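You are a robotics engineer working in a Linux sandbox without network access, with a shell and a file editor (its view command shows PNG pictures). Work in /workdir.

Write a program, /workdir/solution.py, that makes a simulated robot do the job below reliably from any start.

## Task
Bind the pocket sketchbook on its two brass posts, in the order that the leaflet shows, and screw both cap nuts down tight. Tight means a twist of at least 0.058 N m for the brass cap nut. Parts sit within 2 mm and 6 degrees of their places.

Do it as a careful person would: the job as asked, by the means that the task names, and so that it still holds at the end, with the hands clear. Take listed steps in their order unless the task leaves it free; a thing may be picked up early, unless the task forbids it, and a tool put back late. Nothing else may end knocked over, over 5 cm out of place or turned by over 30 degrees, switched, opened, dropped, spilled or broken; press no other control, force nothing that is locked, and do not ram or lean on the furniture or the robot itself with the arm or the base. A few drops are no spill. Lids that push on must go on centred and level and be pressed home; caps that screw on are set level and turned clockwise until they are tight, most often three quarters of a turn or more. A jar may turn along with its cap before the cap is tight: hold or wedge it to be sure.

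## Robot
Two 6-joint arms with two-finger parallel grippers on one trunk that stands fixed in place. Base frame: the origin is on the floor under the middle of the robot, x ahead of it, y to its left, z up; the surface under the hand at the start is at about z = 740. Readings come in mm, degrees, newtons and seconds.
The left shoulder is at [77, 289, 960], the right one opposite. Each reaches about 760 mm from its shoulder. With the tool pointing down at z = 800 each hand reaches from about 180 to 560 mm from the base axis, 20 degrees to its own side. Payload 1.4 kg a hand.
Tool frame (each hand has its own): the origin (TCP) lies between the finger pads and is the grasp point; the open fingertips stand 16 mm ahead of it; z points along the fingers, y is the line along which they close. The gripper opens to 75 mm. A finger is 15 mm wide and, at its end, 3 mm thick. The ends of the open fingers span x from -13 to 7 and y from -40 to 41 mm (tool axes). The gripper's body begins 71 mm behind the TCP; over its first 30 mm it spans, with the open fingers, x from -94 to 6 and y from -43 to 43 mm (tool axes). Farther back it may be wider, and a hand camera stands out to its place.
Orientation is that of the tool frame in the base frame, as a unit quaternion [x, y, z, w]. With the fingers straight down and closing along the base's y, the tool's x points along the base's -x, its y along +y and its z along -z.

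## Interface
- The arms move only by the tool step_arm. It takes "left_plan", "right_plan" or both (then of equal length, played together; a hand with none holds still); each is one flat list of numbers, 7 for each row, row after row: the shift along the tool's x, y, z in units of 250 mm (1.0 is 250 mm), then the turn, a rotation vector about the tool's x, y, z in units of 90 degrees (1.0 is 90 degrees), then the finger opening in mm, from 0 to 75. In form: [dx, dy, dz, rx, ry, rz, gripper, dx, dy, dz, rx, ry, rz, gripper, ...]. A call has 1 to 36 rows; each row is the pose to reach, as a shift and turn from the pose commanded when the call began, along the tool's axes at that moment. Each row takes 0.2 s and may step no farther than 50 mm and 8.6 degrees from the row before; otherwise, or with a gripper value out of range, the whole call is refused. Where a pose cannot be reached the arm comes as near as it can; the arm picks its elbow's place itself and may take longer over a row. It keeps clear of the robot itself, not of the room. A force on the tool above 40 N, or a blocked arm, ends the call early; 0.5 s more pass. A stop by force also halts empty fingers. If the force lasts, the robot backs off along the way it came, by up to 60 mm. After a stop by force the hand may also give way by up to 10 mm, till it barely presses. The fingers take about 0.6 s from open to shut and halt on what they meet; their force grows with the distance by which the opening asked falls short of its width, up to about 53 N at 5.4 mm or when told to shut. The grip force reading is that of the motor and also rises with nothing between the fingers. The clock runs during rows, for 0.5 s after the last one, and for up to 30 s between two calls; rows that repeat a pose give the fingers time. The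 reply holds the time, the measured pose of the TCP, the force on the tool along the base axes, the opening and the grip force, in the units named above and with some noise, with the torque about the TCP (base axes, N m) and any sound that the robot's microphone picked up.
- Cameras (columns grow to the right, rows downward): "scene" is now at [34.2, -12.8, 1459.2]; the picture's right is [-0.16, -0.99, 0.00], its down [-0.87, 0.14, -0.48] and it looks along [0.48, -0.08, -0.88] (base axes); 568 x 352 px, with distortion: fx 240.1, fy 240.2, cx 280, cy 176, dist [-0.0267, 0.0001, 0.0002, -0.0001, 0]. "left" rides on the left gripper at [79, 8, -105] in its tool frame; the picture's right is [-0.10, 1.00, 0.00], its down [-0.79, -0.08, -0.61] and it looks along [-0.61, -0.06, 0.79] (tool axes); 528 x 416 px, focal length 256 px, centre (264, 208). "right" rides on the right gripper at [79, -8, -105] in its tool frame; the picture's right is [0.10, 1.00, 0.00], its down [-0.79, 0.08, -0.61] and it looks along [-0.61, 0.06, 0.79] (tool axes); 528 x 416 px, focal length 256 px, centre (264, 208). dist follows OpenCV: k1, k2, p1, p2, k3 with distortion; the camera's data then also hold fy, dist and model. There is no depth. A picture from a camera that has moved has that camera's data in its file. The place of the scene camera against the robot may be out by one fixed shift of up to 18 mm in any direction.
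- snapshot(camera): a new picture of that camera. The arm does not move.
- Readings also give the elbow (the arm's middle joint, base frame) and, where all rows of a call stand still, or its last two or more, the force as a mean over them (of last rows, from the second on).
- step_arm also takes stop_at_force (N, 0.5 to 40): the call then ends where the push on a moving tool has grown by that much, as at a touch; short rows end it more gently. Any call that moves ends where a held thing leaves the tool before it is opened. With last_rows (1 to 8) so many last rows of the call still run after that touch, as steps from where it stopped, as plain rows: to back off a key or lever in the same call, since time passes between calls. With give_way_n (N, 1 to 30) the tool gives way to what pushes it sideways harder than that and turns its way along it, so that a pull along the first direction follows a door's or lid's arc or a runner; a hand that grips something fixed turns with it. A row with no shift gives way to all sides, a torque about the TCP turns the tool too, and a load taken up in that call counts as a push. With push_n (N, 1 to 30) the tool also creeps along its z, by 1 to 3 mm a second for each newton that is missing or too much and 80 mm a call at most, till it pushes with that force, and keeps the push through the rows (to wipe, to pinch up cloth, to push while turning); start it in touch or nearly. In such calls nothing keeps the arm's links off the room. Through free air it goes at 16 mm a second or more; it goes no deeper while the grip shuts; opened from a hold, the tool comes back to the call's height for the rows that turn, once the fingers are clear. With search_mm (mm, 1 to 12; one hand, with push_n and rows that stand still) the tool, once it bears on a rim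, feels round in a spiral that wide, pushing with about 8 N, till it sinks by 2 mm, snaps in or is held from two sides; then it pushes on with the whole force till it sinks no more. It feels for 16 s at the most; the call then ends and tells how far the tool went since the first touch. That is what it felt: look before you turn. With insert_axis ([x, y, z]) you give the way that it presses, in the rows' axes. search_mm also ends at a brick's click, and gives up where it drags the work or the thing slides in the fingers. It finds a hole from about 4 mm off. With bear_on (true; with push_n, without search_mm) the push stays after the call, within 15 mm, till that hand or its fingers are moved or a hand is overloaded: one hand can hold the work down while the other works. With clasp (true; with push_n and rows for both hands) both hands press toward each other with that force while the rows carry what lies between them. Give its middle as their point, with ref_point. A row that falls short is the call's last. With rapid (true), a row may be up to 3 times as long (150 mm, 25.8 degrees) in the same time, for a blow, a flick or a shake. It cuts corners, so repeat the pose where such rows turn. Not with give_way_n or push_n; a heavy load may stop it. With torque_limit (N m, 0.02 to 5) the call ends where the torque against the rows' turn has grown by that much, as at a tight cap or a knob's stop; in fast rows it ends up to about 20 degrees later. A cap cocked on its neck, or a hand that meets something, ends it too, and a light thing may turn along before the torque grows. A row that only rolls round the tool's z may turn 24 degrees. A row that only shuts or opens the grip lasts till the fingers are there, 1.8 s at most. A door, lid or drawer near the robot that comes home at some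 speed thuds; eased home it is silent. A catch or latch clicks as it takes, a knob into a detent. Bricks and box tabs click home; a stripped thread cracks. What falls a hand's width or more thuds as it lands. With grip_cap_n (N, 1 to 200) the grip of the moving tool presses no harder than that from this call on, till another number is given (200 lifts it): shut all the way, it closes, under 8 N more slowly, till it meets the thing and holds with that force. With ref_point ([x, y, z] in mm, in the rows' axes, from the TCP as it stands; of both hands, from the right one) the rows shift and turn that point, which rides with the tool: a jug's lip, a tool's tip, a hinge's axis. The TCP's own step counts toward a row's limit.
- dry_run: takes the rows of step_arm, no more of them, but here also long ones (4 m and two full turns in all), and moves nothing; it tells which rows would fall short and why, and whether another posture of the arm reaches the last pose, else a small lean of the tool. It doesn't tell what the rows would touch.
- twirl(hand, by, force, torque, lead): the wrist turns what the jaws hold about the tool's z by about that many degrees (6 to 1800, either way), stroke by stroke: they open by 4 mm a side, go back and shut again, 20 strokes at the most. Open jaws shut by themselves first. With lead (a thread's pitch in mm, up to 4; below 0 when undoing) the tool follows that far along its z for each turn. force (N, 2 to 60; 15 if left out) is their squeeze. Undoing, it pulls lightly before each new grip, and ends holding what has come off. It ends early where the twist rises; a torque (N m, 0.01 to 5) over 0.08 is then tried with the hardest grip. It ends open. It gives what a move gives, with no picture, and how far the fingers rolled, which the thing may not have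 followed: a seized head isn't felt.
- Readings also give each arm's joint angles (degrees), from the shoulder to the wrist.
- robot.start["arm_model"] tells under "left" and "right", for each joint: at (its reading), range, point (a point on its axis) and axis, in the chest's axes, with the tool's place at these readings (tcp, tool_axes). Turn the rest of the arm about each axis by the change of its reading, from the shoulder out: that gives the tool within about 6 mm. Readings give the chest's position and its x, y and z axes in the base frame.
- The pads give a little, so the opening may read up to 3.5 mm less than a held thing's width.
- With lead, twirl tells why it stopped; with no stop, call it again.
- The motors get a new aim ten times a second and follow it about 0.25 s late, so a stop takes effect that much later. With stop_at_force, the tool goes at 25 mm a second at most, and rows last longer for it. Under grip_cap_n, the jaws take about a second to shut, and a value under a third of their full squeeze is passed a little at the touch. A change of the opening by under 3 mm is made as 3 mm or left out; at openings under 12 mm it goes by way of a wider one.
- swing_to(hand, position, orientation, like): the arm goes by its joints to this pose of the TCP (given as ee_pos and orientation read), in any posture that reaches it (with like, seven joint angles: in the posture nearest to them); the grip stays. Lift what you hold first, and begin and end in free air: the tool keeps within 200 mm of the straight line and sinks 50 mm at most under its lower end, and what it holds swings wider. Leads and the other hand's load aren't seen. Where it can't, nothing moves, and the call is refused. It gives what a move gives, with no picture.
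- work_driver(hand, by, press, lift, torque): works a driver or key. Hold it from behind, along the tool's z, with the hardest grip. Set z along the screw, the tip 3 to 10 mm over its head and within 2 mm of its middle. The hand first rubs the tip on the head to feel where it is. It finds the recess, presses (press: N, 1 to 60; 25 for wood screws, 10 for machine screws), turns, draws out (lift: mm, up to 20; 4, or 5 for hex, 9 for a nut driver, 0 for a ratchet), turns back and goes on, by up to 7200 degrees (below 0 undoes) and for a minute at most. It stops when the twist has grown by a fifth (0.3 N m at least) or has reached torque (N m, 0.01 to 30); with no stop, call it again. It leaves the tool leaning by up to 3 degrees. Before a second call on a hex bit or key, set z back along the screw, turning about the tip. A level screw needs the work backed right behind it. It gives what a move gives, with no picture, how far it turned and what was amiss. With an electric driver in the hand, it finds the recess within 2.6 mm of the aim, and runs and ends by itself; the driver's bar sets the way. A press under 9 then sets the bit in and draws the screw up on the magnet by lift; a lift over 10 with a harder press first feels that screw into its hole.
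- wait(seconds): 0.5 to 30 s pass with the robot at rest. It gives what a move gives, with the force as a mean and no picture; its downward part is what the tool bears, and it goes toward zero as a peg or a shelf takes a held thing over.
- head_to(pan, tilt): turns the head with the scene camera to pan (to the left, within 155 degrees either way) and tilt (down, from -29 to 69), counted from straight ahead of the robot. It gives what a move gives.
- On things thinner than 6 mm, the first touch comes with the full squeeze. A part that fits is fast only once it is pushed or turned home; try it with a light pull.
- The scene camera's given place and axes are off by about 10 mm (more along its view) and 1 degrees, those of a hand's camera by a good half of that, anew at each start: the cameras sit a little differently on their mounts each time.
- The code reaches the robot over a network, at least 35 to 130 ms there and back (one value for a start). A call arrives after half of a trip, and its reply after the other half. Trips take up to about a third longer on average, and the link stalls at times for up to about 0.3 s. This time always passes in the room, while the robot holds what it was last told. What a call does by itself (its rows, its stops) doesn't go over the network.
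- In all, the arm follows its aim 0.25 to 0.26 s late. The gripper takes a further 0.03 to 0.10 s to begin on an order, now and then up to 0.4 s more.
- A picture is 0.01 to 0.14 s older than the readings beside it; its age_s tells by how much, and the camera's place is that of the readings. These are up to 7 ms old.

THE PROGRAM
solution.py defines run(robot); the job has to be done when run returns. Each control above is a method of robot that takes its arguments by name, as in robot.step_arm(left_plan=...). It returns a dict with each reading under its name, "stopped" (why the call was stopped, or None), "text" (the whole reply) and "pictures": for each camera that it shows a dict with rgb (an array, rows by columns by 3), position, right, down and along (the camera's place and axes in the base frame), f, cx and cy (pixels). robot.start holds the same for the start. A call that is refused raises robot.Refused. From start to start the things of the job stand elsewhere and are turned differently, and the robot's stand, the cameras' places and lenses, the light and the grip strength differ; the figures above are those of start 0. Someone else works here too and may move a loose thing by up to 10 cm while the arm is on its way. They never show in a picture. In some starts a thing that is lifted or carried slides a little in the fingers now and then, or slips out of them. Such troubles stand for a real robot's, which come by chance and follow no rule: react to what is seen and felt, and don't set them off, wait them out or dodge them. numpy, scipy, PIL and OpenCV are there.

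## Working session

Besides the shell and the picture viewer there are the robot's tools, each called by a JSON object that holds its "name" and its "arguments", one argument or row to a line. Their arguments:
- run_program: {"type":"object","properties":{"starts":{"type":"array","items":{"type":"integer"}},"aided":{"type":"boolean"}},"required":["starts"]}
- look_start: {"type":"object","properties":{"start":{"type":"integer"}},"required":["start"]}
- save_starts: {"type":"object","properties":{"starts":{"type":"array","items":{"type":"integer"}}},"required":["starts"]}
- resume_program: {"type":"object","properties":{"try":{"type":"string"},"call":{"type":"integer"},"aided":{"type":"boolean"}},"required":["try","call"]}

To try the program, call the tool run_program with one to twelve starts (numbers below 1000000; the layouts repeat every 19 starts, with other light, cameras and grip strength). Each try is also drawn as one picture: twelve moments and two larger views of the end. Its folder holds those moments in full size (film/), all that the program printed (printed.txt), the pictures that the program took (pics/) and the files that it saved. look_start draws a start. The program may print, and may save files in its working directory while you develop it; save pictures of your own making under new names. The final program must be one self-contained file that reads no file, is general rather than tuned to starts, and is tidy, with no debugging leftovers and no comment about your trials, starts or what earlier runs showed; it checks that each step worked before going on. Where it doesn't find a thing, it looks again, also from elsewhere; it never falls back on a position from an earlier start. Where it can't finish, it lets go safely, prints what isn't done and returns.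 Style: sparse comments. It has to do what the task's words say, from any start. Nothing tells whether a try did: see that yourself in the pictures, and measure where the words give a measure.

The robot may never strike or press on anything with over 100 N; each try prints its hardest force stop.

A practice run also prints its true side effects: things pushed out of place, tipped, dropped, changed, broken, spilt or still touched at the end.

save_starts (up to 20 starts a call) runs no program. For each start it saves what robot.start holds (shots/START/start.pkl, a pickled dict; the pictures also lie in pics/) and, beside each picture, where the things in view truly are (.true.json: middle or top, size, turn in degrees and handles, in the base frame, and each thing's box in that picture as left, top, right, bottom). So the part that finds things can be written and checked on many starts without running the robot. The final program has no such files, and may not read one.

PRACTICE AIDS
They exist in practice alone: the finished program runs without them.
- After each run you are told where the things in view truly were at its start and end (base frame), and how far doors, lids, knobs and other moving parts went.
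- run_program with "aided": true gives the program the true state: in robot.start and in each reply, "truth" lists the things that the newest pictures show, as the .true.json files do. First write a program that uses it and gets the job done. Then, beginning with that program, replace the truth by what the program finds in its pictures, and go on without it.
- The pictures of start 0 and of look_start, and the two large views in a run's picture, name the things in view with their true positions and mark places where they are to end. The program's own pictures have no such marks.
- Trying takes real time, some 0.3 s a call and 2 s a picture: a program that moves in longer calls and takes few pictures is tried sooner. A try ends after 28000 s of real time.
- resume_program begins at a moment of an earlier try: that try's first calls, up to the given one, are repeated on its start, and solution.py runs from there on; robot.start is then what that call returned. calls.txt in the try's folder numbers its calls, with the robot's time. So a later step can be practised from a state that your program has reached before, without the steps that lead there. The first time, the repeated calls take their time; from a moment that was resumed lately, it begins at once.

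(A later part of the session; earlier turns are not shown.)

```bash
cd /workdir; cat dev/p1_core.py
```

```text
"""Bind the pocket sketchbook: stack six parts on the two posts and screw both cap nuts down."""
from types import SimpleNamespace

import cv2
import numpy as np
from scipy.optimize import linear_sum_assignment
from scipy.spatial.transform import Rotation

UP = np.array([0., 0., 1.])


# ---------------------------------------------------------------- geometry (mm, degrees)

def frame(R=np.eye(3), t=(0, 0, 0)):
    M = np.eye(4)
    M[:3, :3], M[:3, 3] = R, t
    return M


def rot(v):
    return cv2.Rodrigues(np.radians(np.asarray(v, float)))[0]


def rotvec(R):
    return Rotation.from_matrix(R[:3, :3]).as_rotvec(degrees=True)


def shift(x=0, y=0, z=0):
    return frame(t=(x, y, z))


def turn(x=0, y=0, z=0):
    return frame(rot((x, y, z)))


def flat(x, y, z, yaw=0):
    return frame(rot((0, 0, yaw)), (x, y, z))


def inv(M):
    return frame(M[:3, :3].T, -M[:3, :3].T @ M[:3, 3])


def apply(M, X):
    return np.asarray(X, float) @ M[:3, :3].T + M[:3, 3]


def norm(v):
    return np.linalg.norm(v, axis=-1)


def unit(v):
    return v / np.maximum(norm(v), 1e-9)[..., None]


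def wrap(a):
    return (a + 180) % 360 - 180


def yaw_of(M):
    return np.degrees(np.arctan2(M[1, 0], M[0, 0]))


def tilt_of(M):
    return np.degrees(np.arccos(np.clip(M[2, 2], -1, 1)))


def levelled(M, z=None):
    return flat(M[0, 3], M[1, 3], M[2, 3] if z is None else z, yaw_of(M))


def twist(M):
    return np.r_[M[:3, 3], rotvec(M)]


def untwist(d):
    return frame(rot(d[3:]), d[:3])


def ramp(x, low, high):
    return np.clip((x - low) / (high - low), 0, 1)


def blur(image, across, down=0):
    return cv2.GaussianBlur(image, (0, 0), across, sigmaY=down)


def round_kernel(radius):
    return cv2.getStructuringElement(cv2.MORPH_ELLIPSE, (2 * int(radius) + 1,) * 2)


# ---------------------------------------------------------------- edge models and their fit to a picture
# A model has a row for each edge sample: point, tangent, direction away from the plain side.

def line(a, b, out, step):
    a, b = np.asarray(a, float), np.asarray(b, float)
    n = max(1, int(round(norm(b - a) / step)))
    X = a + (np.arange(n)[:, None] + .5) / n * (b - a)
    return np.c_[X, np.tile(unit(b - a), (n, 1)), np.tile(out, (n, 1))]


def arc(centre, radius, angles, sense=1):
    a = np.radians(angles)
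    radial = np.c_[np.cos(a), np.sin(a), 0 * a]
    return np.c_[centre + radius * radial, np.cross(UP, radial), sense * radial]


class View:
    """A picture, the pose of its camera, and the pixels that the hand hides."""

    def __init__(self, pic, pose=None):
        self.f, self.centre = pic['f'], np.array([pic['cx'], pic['cy']]) - .5
        rgb = np.ascontiguousarray(pic['rgb'][..., :3], np.uint8)
        if pic.get('dist') is not None:
            K = np.array([[self.f, 0, self.centre[0]], [0, pic.get('fy', self.f), self.centre[1]], [0, 0, 1]])
            square = K.copy()
            square[1, 1] = self.f
            rgb = cv2.undistort(rgb, K, np.array(pic['dist'], float), None, square)
        self.rgb = rgb.astype(np.float32)
        self.log = np.log(self.rgb + 30)
        axes = Rotation.from_matrix(np.array([pic['right'], pic['down'], pic['along']]).T).as_matrix()
        self.given = frame(axes, pic['position'])
        self.pose = self.given if pose is None else pose
        self.hidden = np.zeros(rgb.shape[:2], np.uint8)

    def pixels(self, X):
        return X[..., :2] / np.maximum(X[..., 2:], 1) * self.f + self.centre

    def project(self, X):
        return self.pixels(apply(inv(self.pose), X))

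    def ray(self, uv):
        d = (np.asarray(uv, float) - self.centre) / self.f
        return np.concatenate([d, np.ones_like(d[..., :1])], -1) @ self.pose[:3, :3].T

    def on_level(self, uv, z):
        d = self.ray(uv)
        return self.pose[:3, 3] + d * (z - self.pose[2, 3]) / np.minimum(d[..., 2:], -1e-3)

    def sample(self, image, uv, how=cv2.INTER_LINEAR):
        shape = uv.shape[:-1]
        uv = uv.reshape(shape[0], -1, 2).astype(np.float32)
        out = cv2.remap(image, uv, None, how, borderMode=cv2.BORDER_REPLICATE)
        return out.reshape(shape + image.shape[2:])

    def detail(self, uv):
        """The fine pattern at these pixels, without light and shade."""
        return self.sample(blur(self.log, 1.2) - blur(self.log, 6), uv)

    def sees(self, uv, hidden=None):
        h, w = self.hidden.shape
        inside = (uv[..., 0] > 2) & (uv[..., 1] > 2) & (uv[..., 0] < w - 3) & (uv[..., 1] < h - 3)
        return inside & (self.sample(self.hidden if hidden is None else hidden, uv, cv2.INTER_NEAREST) == 0)

    def cover(self, mask, X, margin):
        """Mark the convex hull of camera-frame points in a mask."""
        hull = cv2.convexHull(np.clip(self.pixels(X), -3000, 3000).round().astype(np.int32))
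        cv2.fillConvexPoly(mask, hull, 1)
        cv2.polylines(mask, [hull], True, 1, 2 * margin + 1)
        return mask

    def trace(self, M, model):
        """Pixels and outward normals of a model at the camera-frame pose M."""
        X = apply(M, model[:, :3])
        uv = self.pixels(X)
        along = self.pixels(X + .1 * model[:, 3:6] @ M[:3, :3].T) - uv
        out = self.pixels(X + .1 * model[:, 6:9] @ M[:3, :3].T) - uv
        n = unit(along[:, ::-1] * [1, -1])
        return uv, n * np.where((n * out).sum(1) < 0, -1, 1)[:, None]

    def edges(self, uv, n, reach, plain):
        """Offsets of the edges along each normal, weighted by strength and by an even surface behind them."""
        s = np.arange(-reach - plain - 1, reach + 1.6, .5)
        P = uv[:, None] + s[:, None] * n[:, None]
        side = (n[:, ::-1] * [1, -1])[:, None]
        profile = sum(self.sample(self.rgb, P + k * side, cv2.INTER_CUBIC) for k in (-1, 0, 1)) / 3
        change = profile[:, 2:] - profile[:, :-2]
        g, contrast = norm(change), norm(change / (profile[:, 1:-1] + 30))
        m = int(2 * plain) + 1
        low, mid, high, strength = g[:, m - 1:-2], g[:, m:-1], g[:, m + 1:], contrast[:, m:-1]
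        behind = np.max([contrast[:, m - k:-1 - k] for k in range(4, m)], 0)
        weight = ramp(strength, .03, .13) * strength ** 2 / (strength ** 2 + 3 * behind ** 2 + 1e-9)
        weight *= (mid >= low) & (mid > high)
        offset = s[m + 1:-2] + .25 * (low - high) / np.minimum(low - 2 * mid + high, -1e-6)
        best = np.argsort(-weight, 1)[:, :4]
        return np.take_along_axis(offset, best, 1), np.take_along_axis(weight, best, 1)

    def fit(self, M, model, reach, sigma, prior=None, hidden=None, plain=5):
        """Refine a camera-frame pose; sigma is the prior's spread along and about the model's axes.
        Returns the pose and, per sample, 1 (on an edge), 0 (not on one) or nan (out of sight)."""
        prior = M if prior is None else prior
        info = np.diag(1 / np.array(sigma, float) ** 2)
        for span, widths in ((reach, np.geomspace(reach / 1.5, .9, 7)), (2.5, (.9, .6, .45, .4, .4))):
            rows = model(M) if callable(model) else model
            uv, n = self.trace(M, rows)
            seen = self.sees(uv, hidden)
            found = np.full(len(rows), np.nan)
            if seen.sum() < 4:
                return M, found
            uv, n, X = uv[seen], n[seen], rows[seen, :3]
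            offset, weight = self.edges(uv, n, span, plain)
            for width in widths:
                Xc = apply(M, X)
                r = offset - ((self.pixels(Xc) - uv) * n).sum(1)[:, None]
                w = weight * np.exp(-.5 * (r / width) ** 2)
                w /= w.sum(1, keepdims=True) + .1
                pull = np.c_[n, -(n * Xc[:, :2]).sum(1) / Xc[:, 2]] * self.f / Xc[:, 2:] @ M[:3, :3]
                J = np.c_[pull, np.radians(np.cross(X, pull))] / (1.5 * width)
                H = J.T @ (J * w.sum(1)[:, None]) + info
                b = J.T @ (w * r).sum(1) / (1.5 * width) + info @ twist(inv(M) @ prior)
                M = M @ untwist(np.linalg.solve(H, b))
            found[seen] = ((weight > .08) & (abs(r) < .7)).any(1)
        return M, found

    def align(self, poses, model, radius, hidden=None, darker=False):
        """Of these poses, each moved about in the picture, the one that lies best on edges."""
        image = blur(self.log, 1.5)
        gx, gy = cv2.Sobel(image, -1, 1, 0, scale=1 / 8), cv2.Sobel(image, -1, 0, 1, scale=1 / 8)
        steps = np.arange(-radius, radius + .1, 2.)
        moves = np.stack(np.meshgrid(steps, steps), -1).reshape(-1, 2)
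        best = (-1, poses[0])
        for M in poses:
            uv, n = self.trace(M, model)
            P = uv + moves[:, None]
            g = self.sample(gx, P) * n[:, :1] + self.sample(gy, P) * n[:, 1:]
            g = g.sum(2) / 1.7 if darker else norm(g)
            seen = self.sees(P, hidden)
            score = (np.clip(g, -.1, .12) * seen).sum(1) / (seen.sum(1) + .2 * len(uv))
            k = score.argmax()
            if score[k] > best[0]:
                depth = apply(M, model[:, :3])[:, 2].mean()
                best = score[k], shift(*moves[k] * depth / self.f) @ M
        return best[1]


def share(found):
    seen = np.isfinite(found)
    return found[seen].mean() if seen.any() else 0.
```

```bash
cd /workdir; cat dev/p2_plates.py
```

```text
from p1_core import *  # dev
# ---------------------------------------------------------------- the flat parts
# A plate's frame: origin on its top face between the holes, x along it away from them, z up.

TABLE, BOARD, RIBS = 740., 746., 755.
POST_TOP, POST_Y, POST_R, HOLE_R, HOLE_IN = 785., 17., 2.5, 3., 11.


class Plate:
    def __init__(self, name, size, tint, tab=None):
        self.name, (self.length, self.width, self.thick) = name, size
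        self.tint = np.array(tint, np.float32)
        self.end = self.length - HOLE_IN
        self.mid = self.length / 2 - HOLE_IN
        w, r = self.width / 2, 3.
        rows = [line((-HOLE_IN, r - w, 0), (-HOLE_IN, w - r, 0), (-1, 0, 0), 1.5)]
        for s in (-1, 1):
            rows.append(line((r - HOLE_IN, s * w, 0), (12, s * w, 0), (0, s, 0), 1))
            rows.append(line((12, s * w, 0), (self.end - r, s * w, 0), (0, s, 0), 3))
            rows.append(arc((r - HOLE_IN, s * (w - r), 0), r, s * np.array([110, 135, 160])))
        far = line((self.end, r - w, 0), (self.end, w - r, 0), (1, 0, 0), 2)
        if tab:
            far[:, 0] += HOLE_IN * (far[:, 1] * tab > 2)
            far = far[abs(far[:, 1] * tab - 2) > 2]
        self.outline = np.vstack(rows + [far])
        self.holes = np.vstack([arc((0, s * POST_Y, 0), HOLE_R, np.arange(0, 360, 24), -1) for s in (-1, 1)])
        self.model = self.outline if name == 'back' else np.vstack([self.outline, self.holes])
        self.box = np.array([(x, y, z) for x in (-HOLE_IN, self.end + HOLE_IN * bool(tab))
                             for y in (-w, w) for z in (0, -self.thick)])
        self.face = np.array([(x, y, 0) for x in np.linspace(8, self.end - 8, 16) for y in np.linspace(-19, 19, 6)])

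    def reversed(self, M):
        return M @ flat(2 * self.mid, 0, 0, 180)


BACK = Plate('back', (160, 56, 4), (-5, 3, 2))
BLACK = Plate('black page block', (157, 54, 8), (-1.5, -1.5, -1.5))
ORANGE = Plate('orange divider', (157, 54, 3), (3, 0, -3), tab=1)
KRAFT = Plate('kraft page block', (157, 54, 8), (6, 0, -6))
PINK = Plate('pink divider', (157, 54, 3), (5, -9, 4), tab=-1)
WHITE = Plate('white page block', (157, 54, 8), (1, 1.5, 2.5))
COVER = Plate('painted cover', (160, 56, 4), (-5, 5, 0))
ORDER = (BLACK, ORANGE, KRAFT, PINK, WHITE, COVER)


def hsv(rgb):
    out = cv2.cvtColor(np.asarray(rgb, np.float32).reshape(-1, 1, 3) / 255, cv2.COLOR_RGB2HSV)
    return np.moveaxis(out.reshape(np.shape(rgb)), -1, 0)


def looks_like(plate, view, M):
    """0 to 1: how well the colours at this camera-frame pose suit the plate."""
    uv = view.pixels(apply(M, plate.face))
    rgb = view.sample(view.rgb, uv)[view.sees(uv)]
    if len(rgb) < 20:
        return 0.
    h, s, v = hsv(rgb)

    def hue(centre, width):
        return ramp(abs(wrap(h - centre)), width + 8, width)

    if plate in (BACK, COVER):
        green = np.mean(hue(175, 60) * ramp(s, .1, .2))
        spread = np.percentile(abs(wrap(h - np.median(h))), 70)
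        return ramp(green, .25, .55) * (ramp(spread, 12, 6) if plate is BACK else ramp(spread, 6, 12))
    if plate is BLACK:
        return np.mean(ramp(s * v, .12, .06) * ramp(v, .6, .45))
    if plate is WHITE:
        return np.mean(ramp(s, .4, .15) * ramp(v, .25, .5))
    if plate is PINK:
        return np.mean(hue(335, 30) * ramp(s, .05, .2))
    warm = np.mean(hue(34, 16) * ramp(s, .15, .25))
    strong = np.median(s + .5 * np.maximum(v - .9, 0))
    orange = .5 + .5 * np.tanh((strong - .56) / .2)
    return warm * ramp(strong, .22, .34) * (.3 + .7 * (orange if plate is ORANGE else 1 - orange))


def rectangles(view, tint, size, centre, radius, step, count=6, yaws=range(0, 180, 4)):
    """Level rectangles that stand out from their surroundings in this tint: (score, pose of the middle)."""
    image = np.dstack([blur(view.log @ tint, .7), 1 - view.hidden.astype(np.float32)])
    K = np.array([[view.f, 0, view.centre[0]], [0, view.f, view.centre[1]], [0, 0, 1]])
    a, b = (int(round(v / 2 / step)) for v in size)
    r = int(radius / step)
    n = r + a + 8
    d = max(2, int(round(4.5 / step)))

    def part(image, x, y):
        return image[n - r + y:n + r + 1 + y, n - r + x:n + r + 1 + x]

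    found = []
    for yaw in yaws:
        grid = flat(*centre, yaw) @ shift(-n * step, -n * step)
        H = K @ (inv(view.pose) @ grid)[:3, [0, 1, 3]] * [step, step, 1]
        top = cv2.warpPerspective(image, H, (2 * n + 1,) * 2, flags=cv2.INTER_LINEAR | cv2.WARP_INVERSE_MAP)
        top[..., 1] = top[..., 1] > .99
        top[..., 0] *= top[..., 1]
        along, across = cv2.blur(top, (a - 2, 2)), cv2.blur(top, (2, 2 * b - 4))
        sides = [(along, x, s * (b - d), x, s * (b + d)) for x in (-a // 2, a // 2) for s in (-1, 1)]
        sides += [(across, s * (a - d - 1), 0, s * (a + d + 1), 0) for s in (-1, 1)]
        total, weight, worst = 0, 0, 1
        for strip, x0, y0, x1, y1 in sides:
            inner, outer = part(strip, x0, y0), part(strip, x1, y1)
            seen = np.minimum(inner[..., 1], outer[..., 1]) > .3
            step_up = np.tanh(inner[..., 0] / (inner[..., 1] + 1e-6) - outer[..., 0] / (outer[..., 1] + 1e-6))
            total, weight = total + step_up * seen, weight + seen
            worst = np.minimum(worst, np.where(seen, step_up, .5))
        score = blur((.6 * total / (weight + .5) + .4 * worst).astype(np.float32) * (weight > 3), 1.2)
        for _ in range(count):
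            _, best, _, (x, y) = cv2.minMaxLoc(score)
            found.append((best, flat(*centre, yaw) @ shift((x - r) * step, (y - r) * step)))
            cv2.circle(score, (x, y), b, -1, -1)
    kept = []
    for score, M in sorted(found, key=lambda item: -item[0]):
        if score > .1 and all(norm(M[:2, 3] - other[:2, 3]) > size[1] / 2 for _, other in kept):
            kept.append((score, M))
    return kept[:count]


def candidates(view, plate, centre, radius, step):
    """Likely level poses of a plate, best first; which end has the holes is left open."""
    out = []
    for score, M in rectangles(view, plate.tint, (plate.length, plate.width), centre, radius, step):
        M = M @ shift(-plate.mid)
        out.append((score * looks_like(plate, view, inv(view.pose) @ M), M))
    return sorted((c for c in out if c[0] > .1), key=lambda c: -c[0])


def posts(height, sides=(-1, 1)):
    """Outline of the posts over a face that lies this far under their tips."""
    def model(M):
        eye, rows = inv(M)[:3, 3], [np.zeros((0, 9))]
        for s in sides:
            foot = np.array([0, s * POST_Y, 0])
            away = np.degrees(np.arctan2(foot[1] - eye[1], -eye[0]))
            rim = foot + (height - 1.2) * UP
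            rows.append(arc(rim, POST_R - .2, away + np.arange(-80, 81, 20)))
            for side in (-90, 90):
                out = rot((0, 0, away + side))[:, 0]
                rows.append(line(foot + POST_R * out + 2 * UP, rim + POST_R * out, out, 2))
        rows = np.vstack(rows)
        rows[:, 6:] *= -1
        return rows
    return model


def hide_posts(view, M, height, mask):
    for s in (-1, 1):
        ring = arc((0, s * POST_Y, 0), POST_R, np.arange(0, 360, 45))[:, :3]
        view.cover(mask, apply(M, np.vstack([ring, ring + height * UP])), 2)
    return mask


def end_marks(view, plate, M):
    """How much of the holes (or posts) shows at the origin's end; nan where that end is out of sight."""
    if plate is BACK:
        found = view.fit(M, posts(POST_TOP - TABLE - BACK.thick), 3, (.5, .5, .5, 1.5, 1.5, .3), plain=3)[1]
    else:
        found = view.fit(M, plate.holes, 2.5, (.5, .5, .1, .1, .1, .3), plain=3)[1]
    return share(found) if np.isfinite(found).mean() > .4 else np.nan


def settle(view, plate, guess, radius=10, leaning=False):
    """Fit a plate near a world pose, either way round: (quality, camera-frame pose, evidence for its way round)."""
    M = inv(view.pose) @ guess @ shift(plate.mid)
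    tilts = [(a, b) for a in (-12, 0, 12) for b in (-7, 0, 7)] if leaning else [(0, 0)]
    poses = [M @ shift(z=z) @ turn(a, b, c) @ shift(-plate.mid)
             for z in (-10, 0, 10) for c in (-2.5, 0, 2.5) for a, b in tilts]
    M = view.align(poses, plate.outline[plate.outline[:, 0] <= plate.end][::3], radius)
    spread = (10, 10, 10, 6, 6, 5) if leaning else (10, 10, 10, 2, 2, 5)
    x = plate.outline[:, 0]
    weight = np.where(x >= plate.end, 1.5, np.where(x < 12, .5, 1))
    ways = []
    for start in (M, plate.reversed(M)):
        N = view.fit(start, plate.outline, 5, spread)[0]
        N, found = view.fit(N, plate.model, 3, spread, prior=start)
        found = found[:len(x)]
        seen = np.isfinite(found)
        quality = np.sum(found[seen] * weight[seen]) / max(weight[seen].sum(), .6 * weight.sum())
        ways.append((quality * min(1, 2.5 * looks_like(plate, view, N)), N, end_marks(view, plate, N)))
    marks = np.nan_to_num([w[2] for w in ways], nan=.35) + [w[0] for w in ways]
    quality, N, _ = ways[int(marks[1] > marks[0] + .05)]
    return quality, N, np.ptp(marks)


def spot(view, plate, centre, radius, leaning=False):
    """Search a picture for a plate; gives a list of what settle gives, the likeliest first."""
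    found = [settle(view, plate, M, 6, leaning) for _, M in candidates(view, plate, centre, radius, 2.5)[:2]]
    return sorted((f for f in found if f[0] > .6), key=lambda f: -f[0] - looks_like(plate, view, f[1]))


# ---------------------------------------------------------------- the nuts
# A nut's frame: origin in its middle, z toward its closed end.

NUT_R, NUT_END, NUT_HALF, NUT_WALL = 7.5, 6.2, 6., 4.7
NUT_START, PITCH = 10.8, .8
NUT_SHAPE = np.vstack([arc(s * z * UP, r, np.arange(0, 360, 10))[:, :3]
                       for r, z in ((NUT_END, NUT_HALF), (NUT_R, NUT_WALL)) for s in (-1, 1)])
AXES = np.array([rot((0, 0, a)) @ rot((0, t, 0)) @ UP for t in range(0, 91, 6)
                 for a in np.linspace(0, 360, 1 + int(60 * np.sin(np.radians(t))), endpoint=False)])


def nut_extent(across, along):
    """How far a nut reaches from its middle in a direction with these parts across and along its axis."""
    return np.maximum(NUT_R * across + NUT_WALL * along, NUT_END * across + NUT_HALF * along)


def nut_outline(M):
    """The nut's silhouette as a camera at this relative pose sees it."""
    X = apply(M, NUT_SHAPE)
    V = NUT_SHAPE[cv2.convexHull((1000 * X[:, :2] / X[:, 2:]).astype(np.float32), returnPoints=False).ravel()]
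    V = np.vstack([V, V[:1]])
    ray = unit(inv(M)[:3, 3])
    run = np.r_[0, np.cumsum(norm(np.cross(np.diff(V, axis=0), ray)))]
    at = np.linspace(0, run[-1], 48, endpoint=False)
    P, Q, R = (np.c_[[np.interp(at + d, run, V[:, k], period=run[-1]) for k in range(3)]].T for d in (0, -.3, .3))
    return np.c_[P, unit(R - Q), unit(np.outer(P @ ray, ray) - P)]


NUT = SimpleNamespace(name='nut', width=2 * NUT_R, thick=NUT_HALF, box=NUT_SHAPE)


def yellowness(view):
    return np.log(blur(view.rgb, .6) + 10) @ np.float32([.7, 1.3, -2])


def brass_spots(view):
    """Round spots of a nut's size that are yellower than all around them: (strength, world point)."""
    log, yellow = np.log(blur(view.rgb, .6) + 10), yellowness(view)
    painted = ramp(log[..., 1] - log[..., 0] + np.maximum(log[..., 2] - log[..., 1], 0), .2, .35)
    spots = []
    for r in (3, 4, 5, 7, 9, 12, 16):
        disc, wide, wider = (round_kernel(k * r) for k in (1, 1.5, 2))
        filled = cv2.morphologyEx(yellow, cv2.MORPH_CLOSE, disc)
        top = np.tanh(2 * cv2.morphologyEx(filled, cv2.MORPH_TOPHAT, wide))
        ring = wider - np.pad(wide, (len(wider) - len(wide)) // 2)
        score = cv2.filter2D(top, -1, disc / disc.sum()) - cv2.filter2D(1.5 * top + painted, -1, ring / ring.sum())
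        for v, u in np.argwhere((score > .4) & (score == cv2.dilate(score, wide)) & (view.hidden == 0)):
            X = view.on_level((u, v), BOARD + 3)
            if .75 < NUT_R * view.f / apply(inv(view.pose), X)[2] / r < 1.4:
                spots.append((score[v, u], X))
    kept = []
    for score, X in sorted(spots, key=lambda item: -item[0]):
        if all(norm(X - other) > 12 for _, other in kept):
            kept.append((score, X))
    return kept


class Sighting:
    """A loose nut near a world point, in one picture: its middle, and the misfit of each of the AXES."""

    def __init__(self, view, X):
        self.view, self.ray = view, unit(X - view.pose[:3, 3])
        across = unit(np.cross(self.ray, view.pose[:3, 0]))
        spokes = np.array([rot(a * self.ray) @ across for a in np.arange(0, 360, 7.5)])
        radii, yellow = np.arange(2, 15, .15), yellowness(view)
        for spread in (8, 8, 4, 3, 3):
            uv = view.project(X + radii[:, None] * spokes[:, None])
            fall = -blur(np.gradient(view.sample(yellow, uv, cv2.INTER_CUBIC), axis=1), 3, .5)
            fall = np.maximum(fall, 0) * np.exp(-((radii - 8.1) / spread) ** 2) + 1e-9
            rgb = blur(view.sample(view.rgb, uv, cv2.INTER_CUBIC), 1.5, .5)
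            r = radii[(fall * norm(np.gradient(rgb, axis=1)) ** (spread < 8)).argmax(1)]
            weight = np.minimum(fall.max(1) / np.median(fall.max(1)), 1) * view.sees(uv[:, radii < 10]).all(1)
            weight, odd, d = weight * np.roll(weight, 24), (r - np.roll(r, 24)) / 2, np.zeros(3)
            for _ in range(5):
                w = weight / (1 + ((odd - spokes @ d) / .5) ** 2)
                d = np.linalg.lstsq(spokes * w[:, None], odd * w, rcond=1e-3)[0]
            X = X + d
        self.X, self.ray = X, unit(X - view.pose[:3, 3])
        along = abs(AXES @ spokes.T)
        support = nut_extent(np.sqrt(1 - along ** 2), along)
        miss = r - spokes @ d - (support[:, None] / np.maximum(spokes @ spokes.T, 1e-3)).min(2)
        size = np.median(miss, 1)
        outline = (np.log1p(((miss - size[:, None]) / .2) ** 2) @ weight + 9) / (weight.sum() + 1) + (size / .8) ** 2
        rim, normal = self.end_face(AXES, NUT_END, np.arange(-70, 71, 10))
        inner, outer = (view.sample(view.log, view.project(rim + k * normal), cv2.INTER_CUBIC) for k in (-.5, .5))
        contrast = np.sqrt(norm(inner - outer)).mean(1) + 1e-9
        self.misfit = outline + 2 * (1 - contrast / contrast.max())

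    def end_face(self, axes, radius, angles):
        """For each axis, points of a circle on the end that shows, and the circle's normals in the picture."""
        facing = axes * np.where(axes @ self.ray > 0, -1, 1)[:, None]
        side = unit(np.cross(facing, self.ray))
        a = np.radians(angles)[:, None]
        out = np.cos(a) * np.cross(facing, side)[:, None] + np.sin(a) * side[:, None]
        normals = unit(np.cross(np.cross(facing[:, None], out), self.ray))
        return self.X + NUT_HALF * facing[:, None] + radius * out, normals

    def closed_end(self, axis):
        """Evidence that the axis points to the closed end: the open one shows a dark bore."""
        bore, ring = (np.median(self.view.sample(self.view.rgb.sum(2), self.view.project(
            self.end_face(axis[None], radius, np.arange(0, 360, 30))[0]))) for radius in (1, 4.5))
        LOG('  end', axis @ self.ray, bore / ring)  # dev
        return -np.sign(axis @ self.ray) * ramp(abs(axis @ self.ray), .25, .6) * np.clip(bore / ring - .8, -.2, .2)
```

```bash
cd /workdir; cat dev/p3_arm.py
```

```text
from p2_plates import *  # dev
# ---------------------------------------------------------------- an arm with its camera

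DOWN, CARRY = turn(y=180), 828.
FRICTION = np.array([.17, .34, .24, .22, .2, .17])
MOST = np.array([180, 180, 180, 100.5, 85, 180])
SWING = np.array([.9, 1.2, -1, 1.2, .7, .7])
# Corners of a finger's outline in the tool frame, y counted outward from its pad.
FINGER = np.array([(5.6, .1, 16), (6.5, 2.6, 16), (6.7, 7.45, -11.5), (7, 21.2, -45),
                   (-6.8, -.1, 14.1), (-49.6, 2, -36)])
FINGER_ROOT = np.array([(7, 0, -62), (7, 27, -62), (-70, 0, -62)])
BODY = np.array([(x, y, z) for x in (8, -94) for y in (-75, 75) for z in (-56, -75)], float)

# The hand's camera, palm and wrist, which have to stay clear of the robot's stand.
HAND = np.array([(85, 0, -110), (-44, 0, -47), (-44, 0, -200)], float)
NUDGES = sorted(((d, a) for d in range(-80, 81, 10) for a in range(0, 31, 5)), key=lambda n: abs(n[0]) + 3 * n[1])


class Trouble(Exception):
    """A step did not work out."""


def finger_outline(opening):
    rows = []
    for s in (-1, 1):
        V = (FINGER + (0, opening / 2, 0)) * (1, s, 1)
        for a, b, out, step in ((0, 1, (1, 0, 1), .8), (1, 2, (0, s, 0), 2.8), (2, 3, (0, s, 0), 3),
                                (0, 4, (0, -s, 0), 3), (4, 5, (0, -s, 0), 4)):
            rows.append(line(V[a], V[b], out, step))
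    return np.vstack(rows)


def hand_pose(x, y, z, yaw=0, lean=0):
    """Tool pose with the fingers down, leaning away from the camera's side."""
    return flat(x, y, z, yaw) @ turn(y=-lean) @ DOWN


class Link:
    """The robot and its latest readings."""

    def __init__(self, robot):
        self.robot, self.now = robot, robot.start

    def call(self, name, **args):
        reply = getattr(self.robot, name)(**args)
        if 'left_ee_pos' in reply:
            self.now = reply
        return reply

    def openings(self):
        return np.array([self.now['left_opening'], self.now['right_opening']])


class Arm:
    def __init__(self, link, side):
        self.link, self.side, self.sign = link, side, 1 if side == 'left' else -1
        start = link.robot.start
        model = start['arm_model'][side]
        chest = frame(np.array(start['chest axes']).T, start['chest position'])
        base, shoulder, _, elbow, pitch, sway, roll = apply(chest, model['point'])
        tool = chest @ frame(np.array(model['tool_axes']).T, model['tcp'])
        wrist = roll + tool[:3, 2] * ((sway - roll) @ tool[:3, 2])
        self.base, self.offset = np.r_[base[:2], shoulder[2]], norm((shoulder - base)[:2])
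        self.links = norm(elbow - shoulder), norm(pitch - elbow), norm(wrist - pitch)
        self.wrist = apply(inv(tool), wrist)
        self.slack, self.trail, self.strokes = np.zeros(6), -.7 * np.sign(SWING) * FRICTION, 0
        self.lack = np.zeros(6)
        self.grip = min(75., self.read('opening'))
        self.mount = inv(self.reading()) @ View(start['pictures'][side]).given
        self.eye = self.mount
        self.aim, self.halt, self.load, self.held = self.reading(), None, None, None
        self.samples, self.gains, self.weights, self.skew = [], None, None, np.zeros(3)
        self.refused = []
        self.calibrated = self.holding_down = False

    def read(self, name):
        return self.link.now[f'{self.side}_{name}']

    def holds(self):
        return self.load is not None and abs(self.read('opening') - self.load.width) < 4.5

    def presses(self):
        return self.read('wrist_force')[2] > 5

    def reading(self):
        return frame(Rotation.from_quat(self.read('orientation')).as_matrix(), self.read('ee_pos'))

    # Joints: azimuth, upper arm's rise, elbow bend, wrist bend, wrist sway, roll.
    def joints(self, M):
        a, b, c = self.links
        w = apply(M, self.wrist) - self.base
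        azimuth = np.degrees(np.arctan2(w[1], w[0]))
        R = rot((0, 0, -azimuth)) @ M[:3, :3] @ DOWN[:3, :3]
        lean, sway, roll = -np.arctan2(R[0, 2], R[2, 2]), -np.arcsin(R[1, 2]), np.arctan2(R[1, 0], R[1, 1])
        r, z = np.hypot(w[0], w[1]) - self.offset - c * np.sin(lean), w[2] + c * np.cos(lean)
        bend = np.arccos(np.clip((r * r + z * z - a * a - b * b) / (2 * a * b), -1, 1))
        rise = np.arctan2(z, r) + np.arctan2(b * np.sin(bend), a + b * np.cos(bend))
        return np.r_[azimuth, np.degrees([rise, bend, rise - bend - lean + np.pi / 2, sway, roll])]

    def forward(self, q):
        angles = np.radians([q[1], q[1] - q[2], q[1] - q[2] - q[3]])
        w = (self.offset + np.cos(angles) @ self.links, 0, np.sin(angles) @ self.links)
        lean = q[1] - q[2] - q[3] + 90
        return (flat(*self.base, q[0]) @ shift(*w) @ turn(y=-lean) @ turn(x=q[4]) @ turn(z=q[5]) @ DOWN
                @ shift(*-self.wrist))

    def room(self, M):
        """About the degrees left to the nearest joint limit, or to the robot's own stand."""
        q = self.needed(M, 1)
        camera, palm, wrist = apply(self.forward(q), HAND)
        clear = min(palm[0] - 238, wrist[0] - 205, max(camera[0] - 186, camera[2] - 860),
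                    norm((camera - self.base)[:2]) - 80)
        return min(1.3 * (q[2] - 27), 152 - q[2], 100 - q[3], 75 - abs(q[4]), 116 - abs(q[5]), clear / 1.5,
                   *(norm(q - other) - 12 for other in self.refused))

    def access(self, M):
        return min(self.room(M), self.room(M @ shift(z=-30)))

    def reachable(self, M):
        """This pose, or the nearest one that the arm can take."""
        out = unit((M[:3, 3] - self.base) * (1, 1, 0))
        near = (frame(rot(a * np.cross(out, UP)) @ M[:3, :3], M[:3, 3] + d * out) for d, a in NUDGES)
        return next((N for N in near if self.room(N) > 0), M)

    def azimuth(self, X):
        return np.degrees(np.arctan2(X[1] - self.base[1], X[0] - self.base[0]))

    # The true tool is tilted and lies higher or lower than read; level things in the pictures tell by how much.
    def error_basis(self, q):
        M = self.forward(q)
        columns = []
        for j in range(1, 5):
            N = self.forward(q + np.eye(6)[j])
            columns.append(np.r_[rotvec(N @ inv(M))[:2], N[2, 3] - M[2, 3]])
        stretch = (norm(M[:2, 3] - self.base[:2]) - 400) / 200
        columns = [k * c for k, c in zip((.8, .8, 2, 2), columns)] + [.5 * stretch * c for c in columns[:3]]
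        columns += [.7 * np.r_[M[:2, k], 0] for k in (0, 1)] + [(.3, 0, 0), (0, .3, 0), (0, 0, 3)]
        return np.array(columns).T

    def local_spread(self, q):
        """Covariance of the error at these joint angles with that of each sample, beyond the shared causes."""
        gaps = norm((np.array([s[0] for s in self.samples]) - q) / (40, 20, 30, 25, 15, 40))
        return np.kron(np.exp(-gaps), np.diag([.4, .4, 1.2]) ** 2)

    def learn(self, q, tilt, height, noise):
        """Take in a measured error of the corrected pose at these joint angles."""
        sample = (q, self.error_basis(q), self.error(q) + np.r_[tilt, height], np.array([.25, .25, .8]) * noise)
        self.samples = [s for s in self.samples if norm(s[0] - q) > 5][-39:] + [sample]
        angles, bases, errors, noises = zip(*self.samples)
        B = np.vstack(bases)
        K = B @ B.T + np.vstack([self.local_spread(a) for a in angles]) + np.diag(np.concatenate(noises) ** 2)
        self.gains = np.linalg.solve(K, np.concatenate(errors))
        self.weights = B.T @ self.gains

    def error(self, q):
        return self.error_basis(q) @ self.weights + self.local_spread(q) @ self.gains if self.samples else np.zeros(3)

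    def corrected(self, M):
        e = self.error(self.joints(M))
        return frame(rot((e[0], e[1], 0)) @ M[:3, :3], M[:3, 3] + e[2] * UP + self.skew)

    def needed(self, M, rounds=3):
        """The joint readings at which the true tool has this pose."""
        q = self.joints(shift(*-self.skew) @ M)
        for _ in range(rounds):
            e = -self.error(q)
            q = self.joints(frame(rot((e[0], e[1], 0)) @ M[:3, :3], M[:3, 3] + e[2] * UP - self.skew))
        return q

    def pose(self):
        return self.corrected(self.reading())

    def look(self):
        view = View(self.link.call('snapshot', camera=self.side)['pictures'][self.side])
        view.tool = frame(view.given[:3, :3] @ self.mount[:3, :3].T, self.read('ee_pos'))
        view.pose = self.corrected(view.tool) @ self.eye
        for s in (-1, 1):
            V = (np.vstack([FINGER, FINGER_ROOT]) + (0, self.read('opening') / 2, 0)) * (1, s, 1)
            for part in (V[[0, 1, 2, 4, 5]], V[2:]):
                view.cover(view.hidden, apply(inv(self.eye), part), 3)
        view.cover(view.hidden, apply(inv(self.eye), BODY), 3)
        REC(self, view)  # dev
        return view

    def level_by(self, view, *faces):
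        """Correct the true pose by level faces, each a camera-frame pose and a known height."""
        tool = view.pose @ inv(self.eye)
        poses = [(view.pose @ M, height) for M, height in faces]
        normal = unit(np.median([W[:3, 2] for W, _ in poses], 0))
        rise = np.median([height + (tool - W)[:3, 3] @ normal for W, height in poses]) - tool[2, 3]
        tilt = np.degrees(np.cross(normal, UP))[:2]
        LOG('  level', self.side, tilt, rise, 'had', self.error(self.joints(view.tool)))  # dev
        self.learn(self.joints(view.tool), tilt, rise, (min(norm(M[:3, 3]) for M, _ in faces) / 150) ** 1.5)
        view.pose = self.corrected(view.tool) @ self.eye

    def calibrate(self, view):
        """Find the camera's true place on the hand from the outline of the open fingers; gives a new picture."""
        view.hidden[:] = 0
        model, nominal = finger_outline(self.read('opening')), inv(self.mount)
        M = view.align([shift(z=z) @ nominal for z in range(-21, 22, 3)], model, 34, darker=True)
        M, found = view.fit(M, model, 5, (6, 6, 6, .4, .4, .4), prior=nominal)
        LOG('calibrate', self.side, share(found), twist(M @ self.mount))  # dev
        if share(found) > .86:
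            self.eye, self.calibrated = inv(M), True
        return self.look()

    def step(self, poses, **options):
        """Command these poses, a row each; tells whether all were run."""
        self.halt, alarms = None, 0
        while poses and not self.halt:
            count = len(poses) if len(poses) <= 30 else 24
            plan, openings = [], self.link.openings()
            for M in poses[:count]:
                d = twist(inv(self.aim) @ M)
                plan += [*d[:3] / 250, *d[3:] / 90, self.grip]
            reply = self.link.call('step_arm', **{f'{self.side}_plan': [float(v) for v in plan]}, **options)
            self.halt = reply['stopped'] or next((v for k, v in reply.items() if 'out of reach' in k), None)
            self.aim = self.reading() if self.halt else poses[count - 1]
            if self.halt: LOG('  HALT', self.halt, openings, self.link.openings())  # dev
            # One layer of a clamped stack may lose touch with a pad while the grip still holds.
            if 'left the tool' in str(self.halt) and abs(self.link.openings() - openings).max() < 2 and alarms < 6:
                self.halt, alarms = None, alarms + 1
                count = np.argmin([norm(twist(inv(self.aim) @ M)) for M in poses[:count]])
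            poses = poses[count:]
        self.slack = np.clip(self.joints(self.aim) - self.joints(self.reading()), -2.2 * FRICTION, 2.2 * FRICTION)
        return not self.halt

    def run(self, poses, **options):
        if not self.step(poses, **options):
            raise Trouble(f'the {self.side} arm was stopped: {self.halt}')

    def move(self, goal, speed=30., **options):
        """Move the true tool to a pose, leading each joint by its friction; speed is in mm a row."""
        q0, q1 = self.joints(self.reading()), self.needed(goal)
        lead = np.where(abs(q1 - q0) > .04, np.sign(q1 - q0) * FRICTION, self.slack)
        qa, qb = q0 + self.slack, q1 + lead
        way = [self.forward(q) for q in np.linspace(qa, qb, 5)]
        A, B, steps = way[0], way[-1], [inv(M) @ N for M, N in zip(way, way[1:])]
        n = int(4 * max(max(norm(M[:3, 3]) / speed, norm(rotvec(M)) / 6) for M in steps)) + 1
        marks = np.r_[.3 / n, np.arange(1, n) / n, 1 - np.array([.45, .15, 0, 0]) / n]
        rows = [self.forward(qa + t * (qb - qa)) for t in marks]
        rows = [shift(z=max(A[2, 3] + t * (B - A)[2, 3] - M[2, 3], 0)) @ M for t, M in zip(marks, rows)]
        self.aim = A
        return self.step([self.forward(np.minimum(self.joints(M), MOST)) for M in rows], **options)

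    def go(self, goal, speed=30., within=4.):
        """Move through free air, round the robot's body if that is in the way, and make sure of getting there."""
        way = [goal]
        for _ in range(3):
            for M in way:
                if not self.move(M, speed) and self.link.now['stopped']:
                    raise Trouble(f'the {self.side} arm was stopped: {self.halt}')
            miss = twist(inv(goal) @ self.pose())
            if norm(miss[:3]) + norm(miss[3:]) < within:
                return
            detour = self.halt and min(goal[2, 3], self.pose()[2, 3]) > CARRY - 10
            way = [self.reachable(shift(50, 0, 20) @ M) for M in (self.pose(), goal) if detour] + [goal]
        if norm(miss[:3]) + norm(miss[3:]) > within + 6:
            self.refused.append(self.needed(goal))
            raise Trouble(f'the {self.side} arm does not reach its goal')

    def stroke(self, goal, size=1.):
        """Come down slowly on a pose, each joint always from the same side, and learn how far they trail."""
        q = self.needed(goal)
        self.strokes = self.strokes * (norm(q - self.joints(self.reading())) < 12)
        start, q = self.joints(self.aim), q + self.trail
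        top = q + size * SWING
        n = int(max(abs(top - start).max() / 2.5, 1)) + 1
        rows = [start + (top - start) * k / n for k in range(1, n + 1)]
        rows += [q + t * size * SWING for t in (1, .7, .45, .25, .1, .04, 0, 0)]
        self.run([self.forward(row) for row in rows])
        if not self.presses():
            self.strokes = min(self.strokes + 1, 4)
            self.trail += (np.clip(q - self.joints(self.reading()), -.9, .9) - self.trail) / (self.strokes + .3)

    def plunge(self, start, depth, **options):
        """After a stroke, go on from this pose straight down, a millimetre a row."""
        first = self.forward(self.needed(start) + self.trail)
        return self.step([shift(z=-d) @ first for d in (*np.linspace(1, depth, int(depth)), depth, depth)], **options)

    def follow(self, poses, opening, **options):
        """Set the fingers, then keep the true tool on a path that begins where it is."""
        q = np.array([self.needed(M) for M in poses])
        rows = list(q + self.lack + FRICTION * np.tanh(np.gradient(q, axis=0) / .08))
        pause = [self.aim] * (opening != self.grip) * (1 if opening else 2)
        self.grip = opening
        self.run(pause + [self.forward(row) for row in rows + rows[-1:]], **options)
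        if opening:
            self.lack += .5 * np.clip(q[-1] - self.joints(self.reading()), -.6, .6)

    def fingers(self, opening, force=None):
        self.grip = opening
        self.step([self.aim] * (3 if force else 1), **({'grip_cap_n': force} if force else {}))
        return self.read('opening')
```

```bash
cd /workdir; cat dev/p4_table.py
```

```text
from p3_arm import *  # dev
# ---------------------------------------------------------------- what lies where

BOARD_SIZE, BOARD_LEAD, RIB_X, CELL = (300., 250.), 33., 48., 4.


def corners(M, x0, x1, half):
    return apply(M, [(x0, -half, 0), (x1, -half, 0), (x1, half, 0), (x0, half, 0)])[:, :2]


class Table:
    """World poses of the plates, places of the loose nuts, and how far the nut on each post has been turned."""

    def __init__(self):
        self.stack, self.places, self.nuts = [BACK], {}, []
        self.boards, self.ribs, self.known = [], [], []
        self.seen, self.spots, self.no_nuts = [], [], []
        self.turns, self.tight = {}, set()

    def height(self):
        return TABLE + sum(plate.thick for plate in self.stack)

    def book(self):
        return levelled(self.places[BACK], self.height())

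    def bare(self):
        return [side for side in (1, -1) if side not in self.turns]

    def nut(self, side):
        """Where the nut on a post should be by now, in the book's frame."""
        sunk = np.inf if side in self.tight else PITCH * self.turns[side] / 360
        return np.array([0, side * POST_Y, max(NUT_START - sunk, NUT_HALF)])

    def heads(self, M):
        """Outline of what stands over the book at this camera-frame pose: bare posts and nuts."""
        nuts = [nut_outline(M @ shift(*X)) + np.r_[X, [0] * 6] for X in map(self.nut, self.turns)]
        return np.vstack([posts(POST_TOP - self.height(), self.bare())(M)] + nuts)

    def end_edges(self, M):
        """The lower edges of the layers at the end of the book that faces a camera."""
        rows, eye, z = [np.zeros((0, 9))], inv(M)[0, 3], 0
        for plate in self.stack[::-1]:
            z -= plate.thick
            rows += [line((x, -24, z), (x, 24, z), (out, 0, 0), 6)
                     for x, out in ((-HOLE_IN, -1), (plate.end, 1)) if out * (eye - x) > 30]
        return np.vstack(rows)

    def loose(self):
        return [plate for plate in ORDER if plate not in self.stack]

    def middle(self, plate):
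        return apply(self.places[plate], (plate.mid, 0, 0))

    def on_board(self, X, margin=0.):
        return any((abs(apply(inv(B), X)[:2]) < np.array(BOARD_SIZE) / 2 + margin).all() for B in self.boards)

    def floor(self, X):
        return BOARD if self.on_board(X) else TABLE

    def rest(self, plate, W):
        """Height of the face of a plate that lies flat at this pose."""
        X = apply(W, (plate.mid, 0, 0))
        if plate is self.stack[-1]:
            return self.height()
        if not self.boards or any(norm((X - M[:3, 3])[:2]) < 30 for M in self.ribs) and X[2] - plate.thick > RIBS - 7:
            return RIBS + plate.thick
        return self.floor(X) + plate.thick

    def lies_flat(self, plate, W):
        X = apply(W, (plate.mid, 0, 0))
        on_book = plate is not BACK and norm((X - self.middle(BACK))[:2]) < 50
        return tilt_of(W) < 4.5 and abs(X[2] - self.rest(plate, W)) < 7 and not on_book

    def over_posts(self, W):
        miss = twist(inv(self.book()) @ W)
        return norm(miss[:2]) < 8 and abs(miss[5]) < 12

    def absorb(self, arm, view):
        """Note all that a picture from high up shows."""
        centre = view.on_level((view.centre[0], view.centre[1] - 70), RIBS)[:2]
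        searches = [(plate, (*centre, RIBS + plate.thick - 6 * bool(self.boards)), 270) for plate in self.loose()]
        searches.append((self.stack[-1], (*centre, self.height()), 270))
        if self.boards and self.loose():
            searches.append((self.loose()[0], apply(self.book(), (BACK.mid, 0, 15)), 90))
        found = [(quality * (.3 + .7 * looks_like(plate, view, M)), plate, M, way, quality)
                 for plate, *where in searches for quality, M, way in spot(view, plate, *where, bool(self.boards))]
        sure = [(plate, M) for score, plate, M, _, quality in found
                if quality > .88 and score > .6 and norm(M[:3, 3]) < 480]
        if sure and not self.boards:
            arm.level_by(view, *[(M, self.rest(plate, view.pose @ M)) for plate, M in sure])
            self.match_arms(arm, view, [M for plate, M in sure if plate is BACK])
        for score, plate, M, way, _ in found:
            NOTE(view, 'seen', M=M, rows=plate.model)  # dev
            near = 1 / (1 + (norm(apply(M, (plate.mid, 0, 0))) / 450) ** 4)
            self.seen.append(SimpleNamespace(plate=plate, pose=view.pose @ M, weight=score * near, way=way, arm=arm,
                                             middle=apply(view.pose @ M, (plate.mid, 0, 0))))
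        self.spots += [(score / (1 + (norm(X - view.pose[:3, 3]) / 520) ** 4), X, len(self.spots))
                       for score, X in brass_spots(view)]

    def match_arms(self, arm, view, backs):
        """Shift this arm's readings so that it sees the back where the other arm saw it."""
        theirs = [s for s in self.seen if s.plate is BACK and s.arm is not arm and s.weight > .4]
        if theirs and backs and not arm.skew.any() and not theirs[0].arm.skew.any():
            ours = apply(view.pose @ backs[0], (BACK.mid, 0, 0))
            gap = (max(theirs, key=lambda s: s.weight).middle - ours) * (1, 1, 0)
            LOG('skew', arm.side, gap)  # dev
            if norm(gap) < 60:
                arm.skew, view.pose = gap, shift(*gap) @ view.pose

    def resolve(self):
        """Share the sightings out among the plates; gives those that were not found."""
        plates, groups = self.stack[-1:] + self.loose(), []
        for s in sorted(self.seen, key=lambda s: -s.weight):
            group = min(groups, key=lambda g: norm((g[0].middle - s.middle)[:2]), default=None)
            if group and norm((group[0].middle - s.middle)[:2]) < 45:
                group.append(s)
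            elif abs(s.middle[2] - RIBS) < 45 and abs(s.middle[1]) < 560 and s.middle[0] < 680:
                groups.append([s])
        votes = np.array([[sum(s.weight for s in group if s.plate is plate) for plate in plates]
                          for group in groups]).reshape(-1, len(plates))
        merit = votes / (votes.max(1, keepdims=True) + .3)
        for i, group in enumerate(groups):
            merit[i] *= [self.likelihood(plate, group[0].middle, groups) for plate in plates]
        missing = set(plates)
        for i, j in zip(*linear_sum_assignment(-merit)):
            if merit[i, j] > .25:
                plate = plates[j]
                LOG('  found', plate.name, groups[i][0].middle.round(), merit[i, j])  # dev
                members = [s for s in groups[i] if s.plate is plate]
                W = members[0].pose
                if sum(s.weight * s.way * (s.pose[:3, 0] @ W[:3, 0]) for s in members) < 0:
                    W = plate.reversed(W)
                self.put(plate, W)
                missing.remove(plate)
        if not missing and not self.boards:
            self.lay_boards()
        return missing

    def likelihood(self, plate, X, groups):
        """At first the loose plates lie side by side; later a plate is near the boards, most likely where it was."""
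        if self.boards:
            known = self.middle(BACK if plate in self.stack else plate)
            return ramp(self.inside(X), -150, -30) * (1 + .5 * (norm((X - known)[:2]) < 30))
        beside = any((abs(abs(g[0].middle - X)[:2] - (0, 85)) < (55, 25)).all() for g in groups)
        return 1 if plate is BACK or beside else .4

    def inside(self, X):
        return cv2.pointPolygonTest(self.known, tuple(X[:2]), True)

    def put(self, plate, W):
        """Note a plate's pose; a layer of the book stays the way round that it was."""
        if plate in self.stack[1:] and W[:3, 0] @ self.places[BACK][:3, 0] < 0:
            W = plate.reversed(W)
        if plate in self.stack:
            self.places[BACK] = levelled(W, TABLE + BACK.thick)
        elif self.boards and not self.lies_flat(plate, W):
            self.places[plate] = W
        else:
            self.places[plate] = levelled(W, self.rest(plate, W))
        return W

    def lay_boards(self):
        """The parts lie side by side toward the far end of their two boards."""
        plates = sorted(ORDER, key=lambda plate: self.middle(plate)[1])
        for three in (plates[:3], plates[3:]):
            yaw = np.median([wrap(2 * yaw_of(self.places[plate])) / 2 for plate in three])
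            M = flat(*np.median([self.middle(plate) for plate in three], 0)[:2], BOARD, yaw)
            self.boards.append(M @ shift(-BOARD_LEAD))
            self.ribs += [M @ shift(y=y) for y in (-85, 0, 85)]
            self.known.append(corners(self.boards[-1], -BOARD_SIZE[0] / 2, BOARD_SIZE[0] / 2, BOARD_SIZE[1] / 2))
        self.known.append(corners(self.places[BACK], -HOLE_IN, BACK.end, BACK.width / 2))
        self.known = cv2.convexHull(np.vstack(self.known).astype(np.float32))

    def resolve_nuts(self):
        """List the likely places of loose nuts; tells whether enough of them showed clearly."""
        groups = []
        for score, X, source in sorted(self.spots, key=lambda s: -s[0]):
            group = next((g for g in groups if norm(g[1] - X) < 45 and source not in g[2]), None)
            if group:
                group[0] += score ** 3 / 2
                group[2].append(source)
            else:
                groups.append([score ** 3, X, [source]])
        for group in groups:
            X = group[1]
            if self.boards:
                group[0] *= ramp(self.inside(X), -170, -60) * ramp(X[0] - max(B[0, 3] for B in self.boards), 200, 130)
            if any((abs(abs(apply(inv(M), X)[:2]) - (RIB_X, 0)) < (16, 32)).all() for M in self.ribs):
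                group[0] *= .3
            group[0] *= .4 ** sum(norm((X - P)[:2]) < 30 for P in self.no_nuts)
            for plate, W in self.places.items():
                if (abs(apply(inv(W), X)[:2] - (plate.mid, 0)) < (plate.length / 2, plate.width / 2)).all():
                    group[0] *= .1
        groups.sort(key=lambda g: -g[0])
        LOG('nuts', *['%.2f@%d,%d' % (g[0], *g[1][:2]) for g in groups[:6]])  # dev
        self.nuts = [np.r_[X[:2], self.floor(X) + NUT_HALF] for score, X, _ in groups[:5] if score > .05]
        return sum(score > .3 for score, _, _ in groups) >= len(self.bare())

    def relief(self, ignored):
        """Height map of everything but one thing, and the map of the ground known to be table."""
        z, known = np.full((400, 400), TABLE, np.float32), np.zeros((400, 400), np.uint8)
        shapes = [(corners(B, -BOARD_SIZE[0] / 2, BOARD_SIZE[0] / 2, BOARD_SIZE[1] / 2), BOARD) for B in self.boards]
        shapes += [(corners(M, -60, 60, 20), RIBS) for M in self.ribs]
        shapes += [(corners(W, -HOLE_IN, plate.box[:, 0].max(), plate.width / 2),
                    POST_TOP + 9 if plate is BACK else W[2, 3])
                   for plate, W in self.places.items() if plate is not ignored]
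        shapes += [(corners(shift(*X), -9, 9, 9), X[2] + NUT_R)
                   for X in self.nuts[:len(self.bare())] if X is not ignored]
        for shape, height in shapes:
            cv2.fillConvexPoly(z, cells(shape), height)
        cv2.fillConvexPoly(known, cells(self.known), 1)
        return z, grown(known, 12)


def cells(points):
    return ((np.asarray(points)[..., :2] + (400, 800)) / CELL).round().astype(np.int32)


def grown(grid, margin):
    return cv2.dilate(grid, round_kernel(margin / CELL))


def under(grid, points):
    at = np.clip(cells(points), 0, 399)
    return grid[at[..., 1], at[..., 0]]
```

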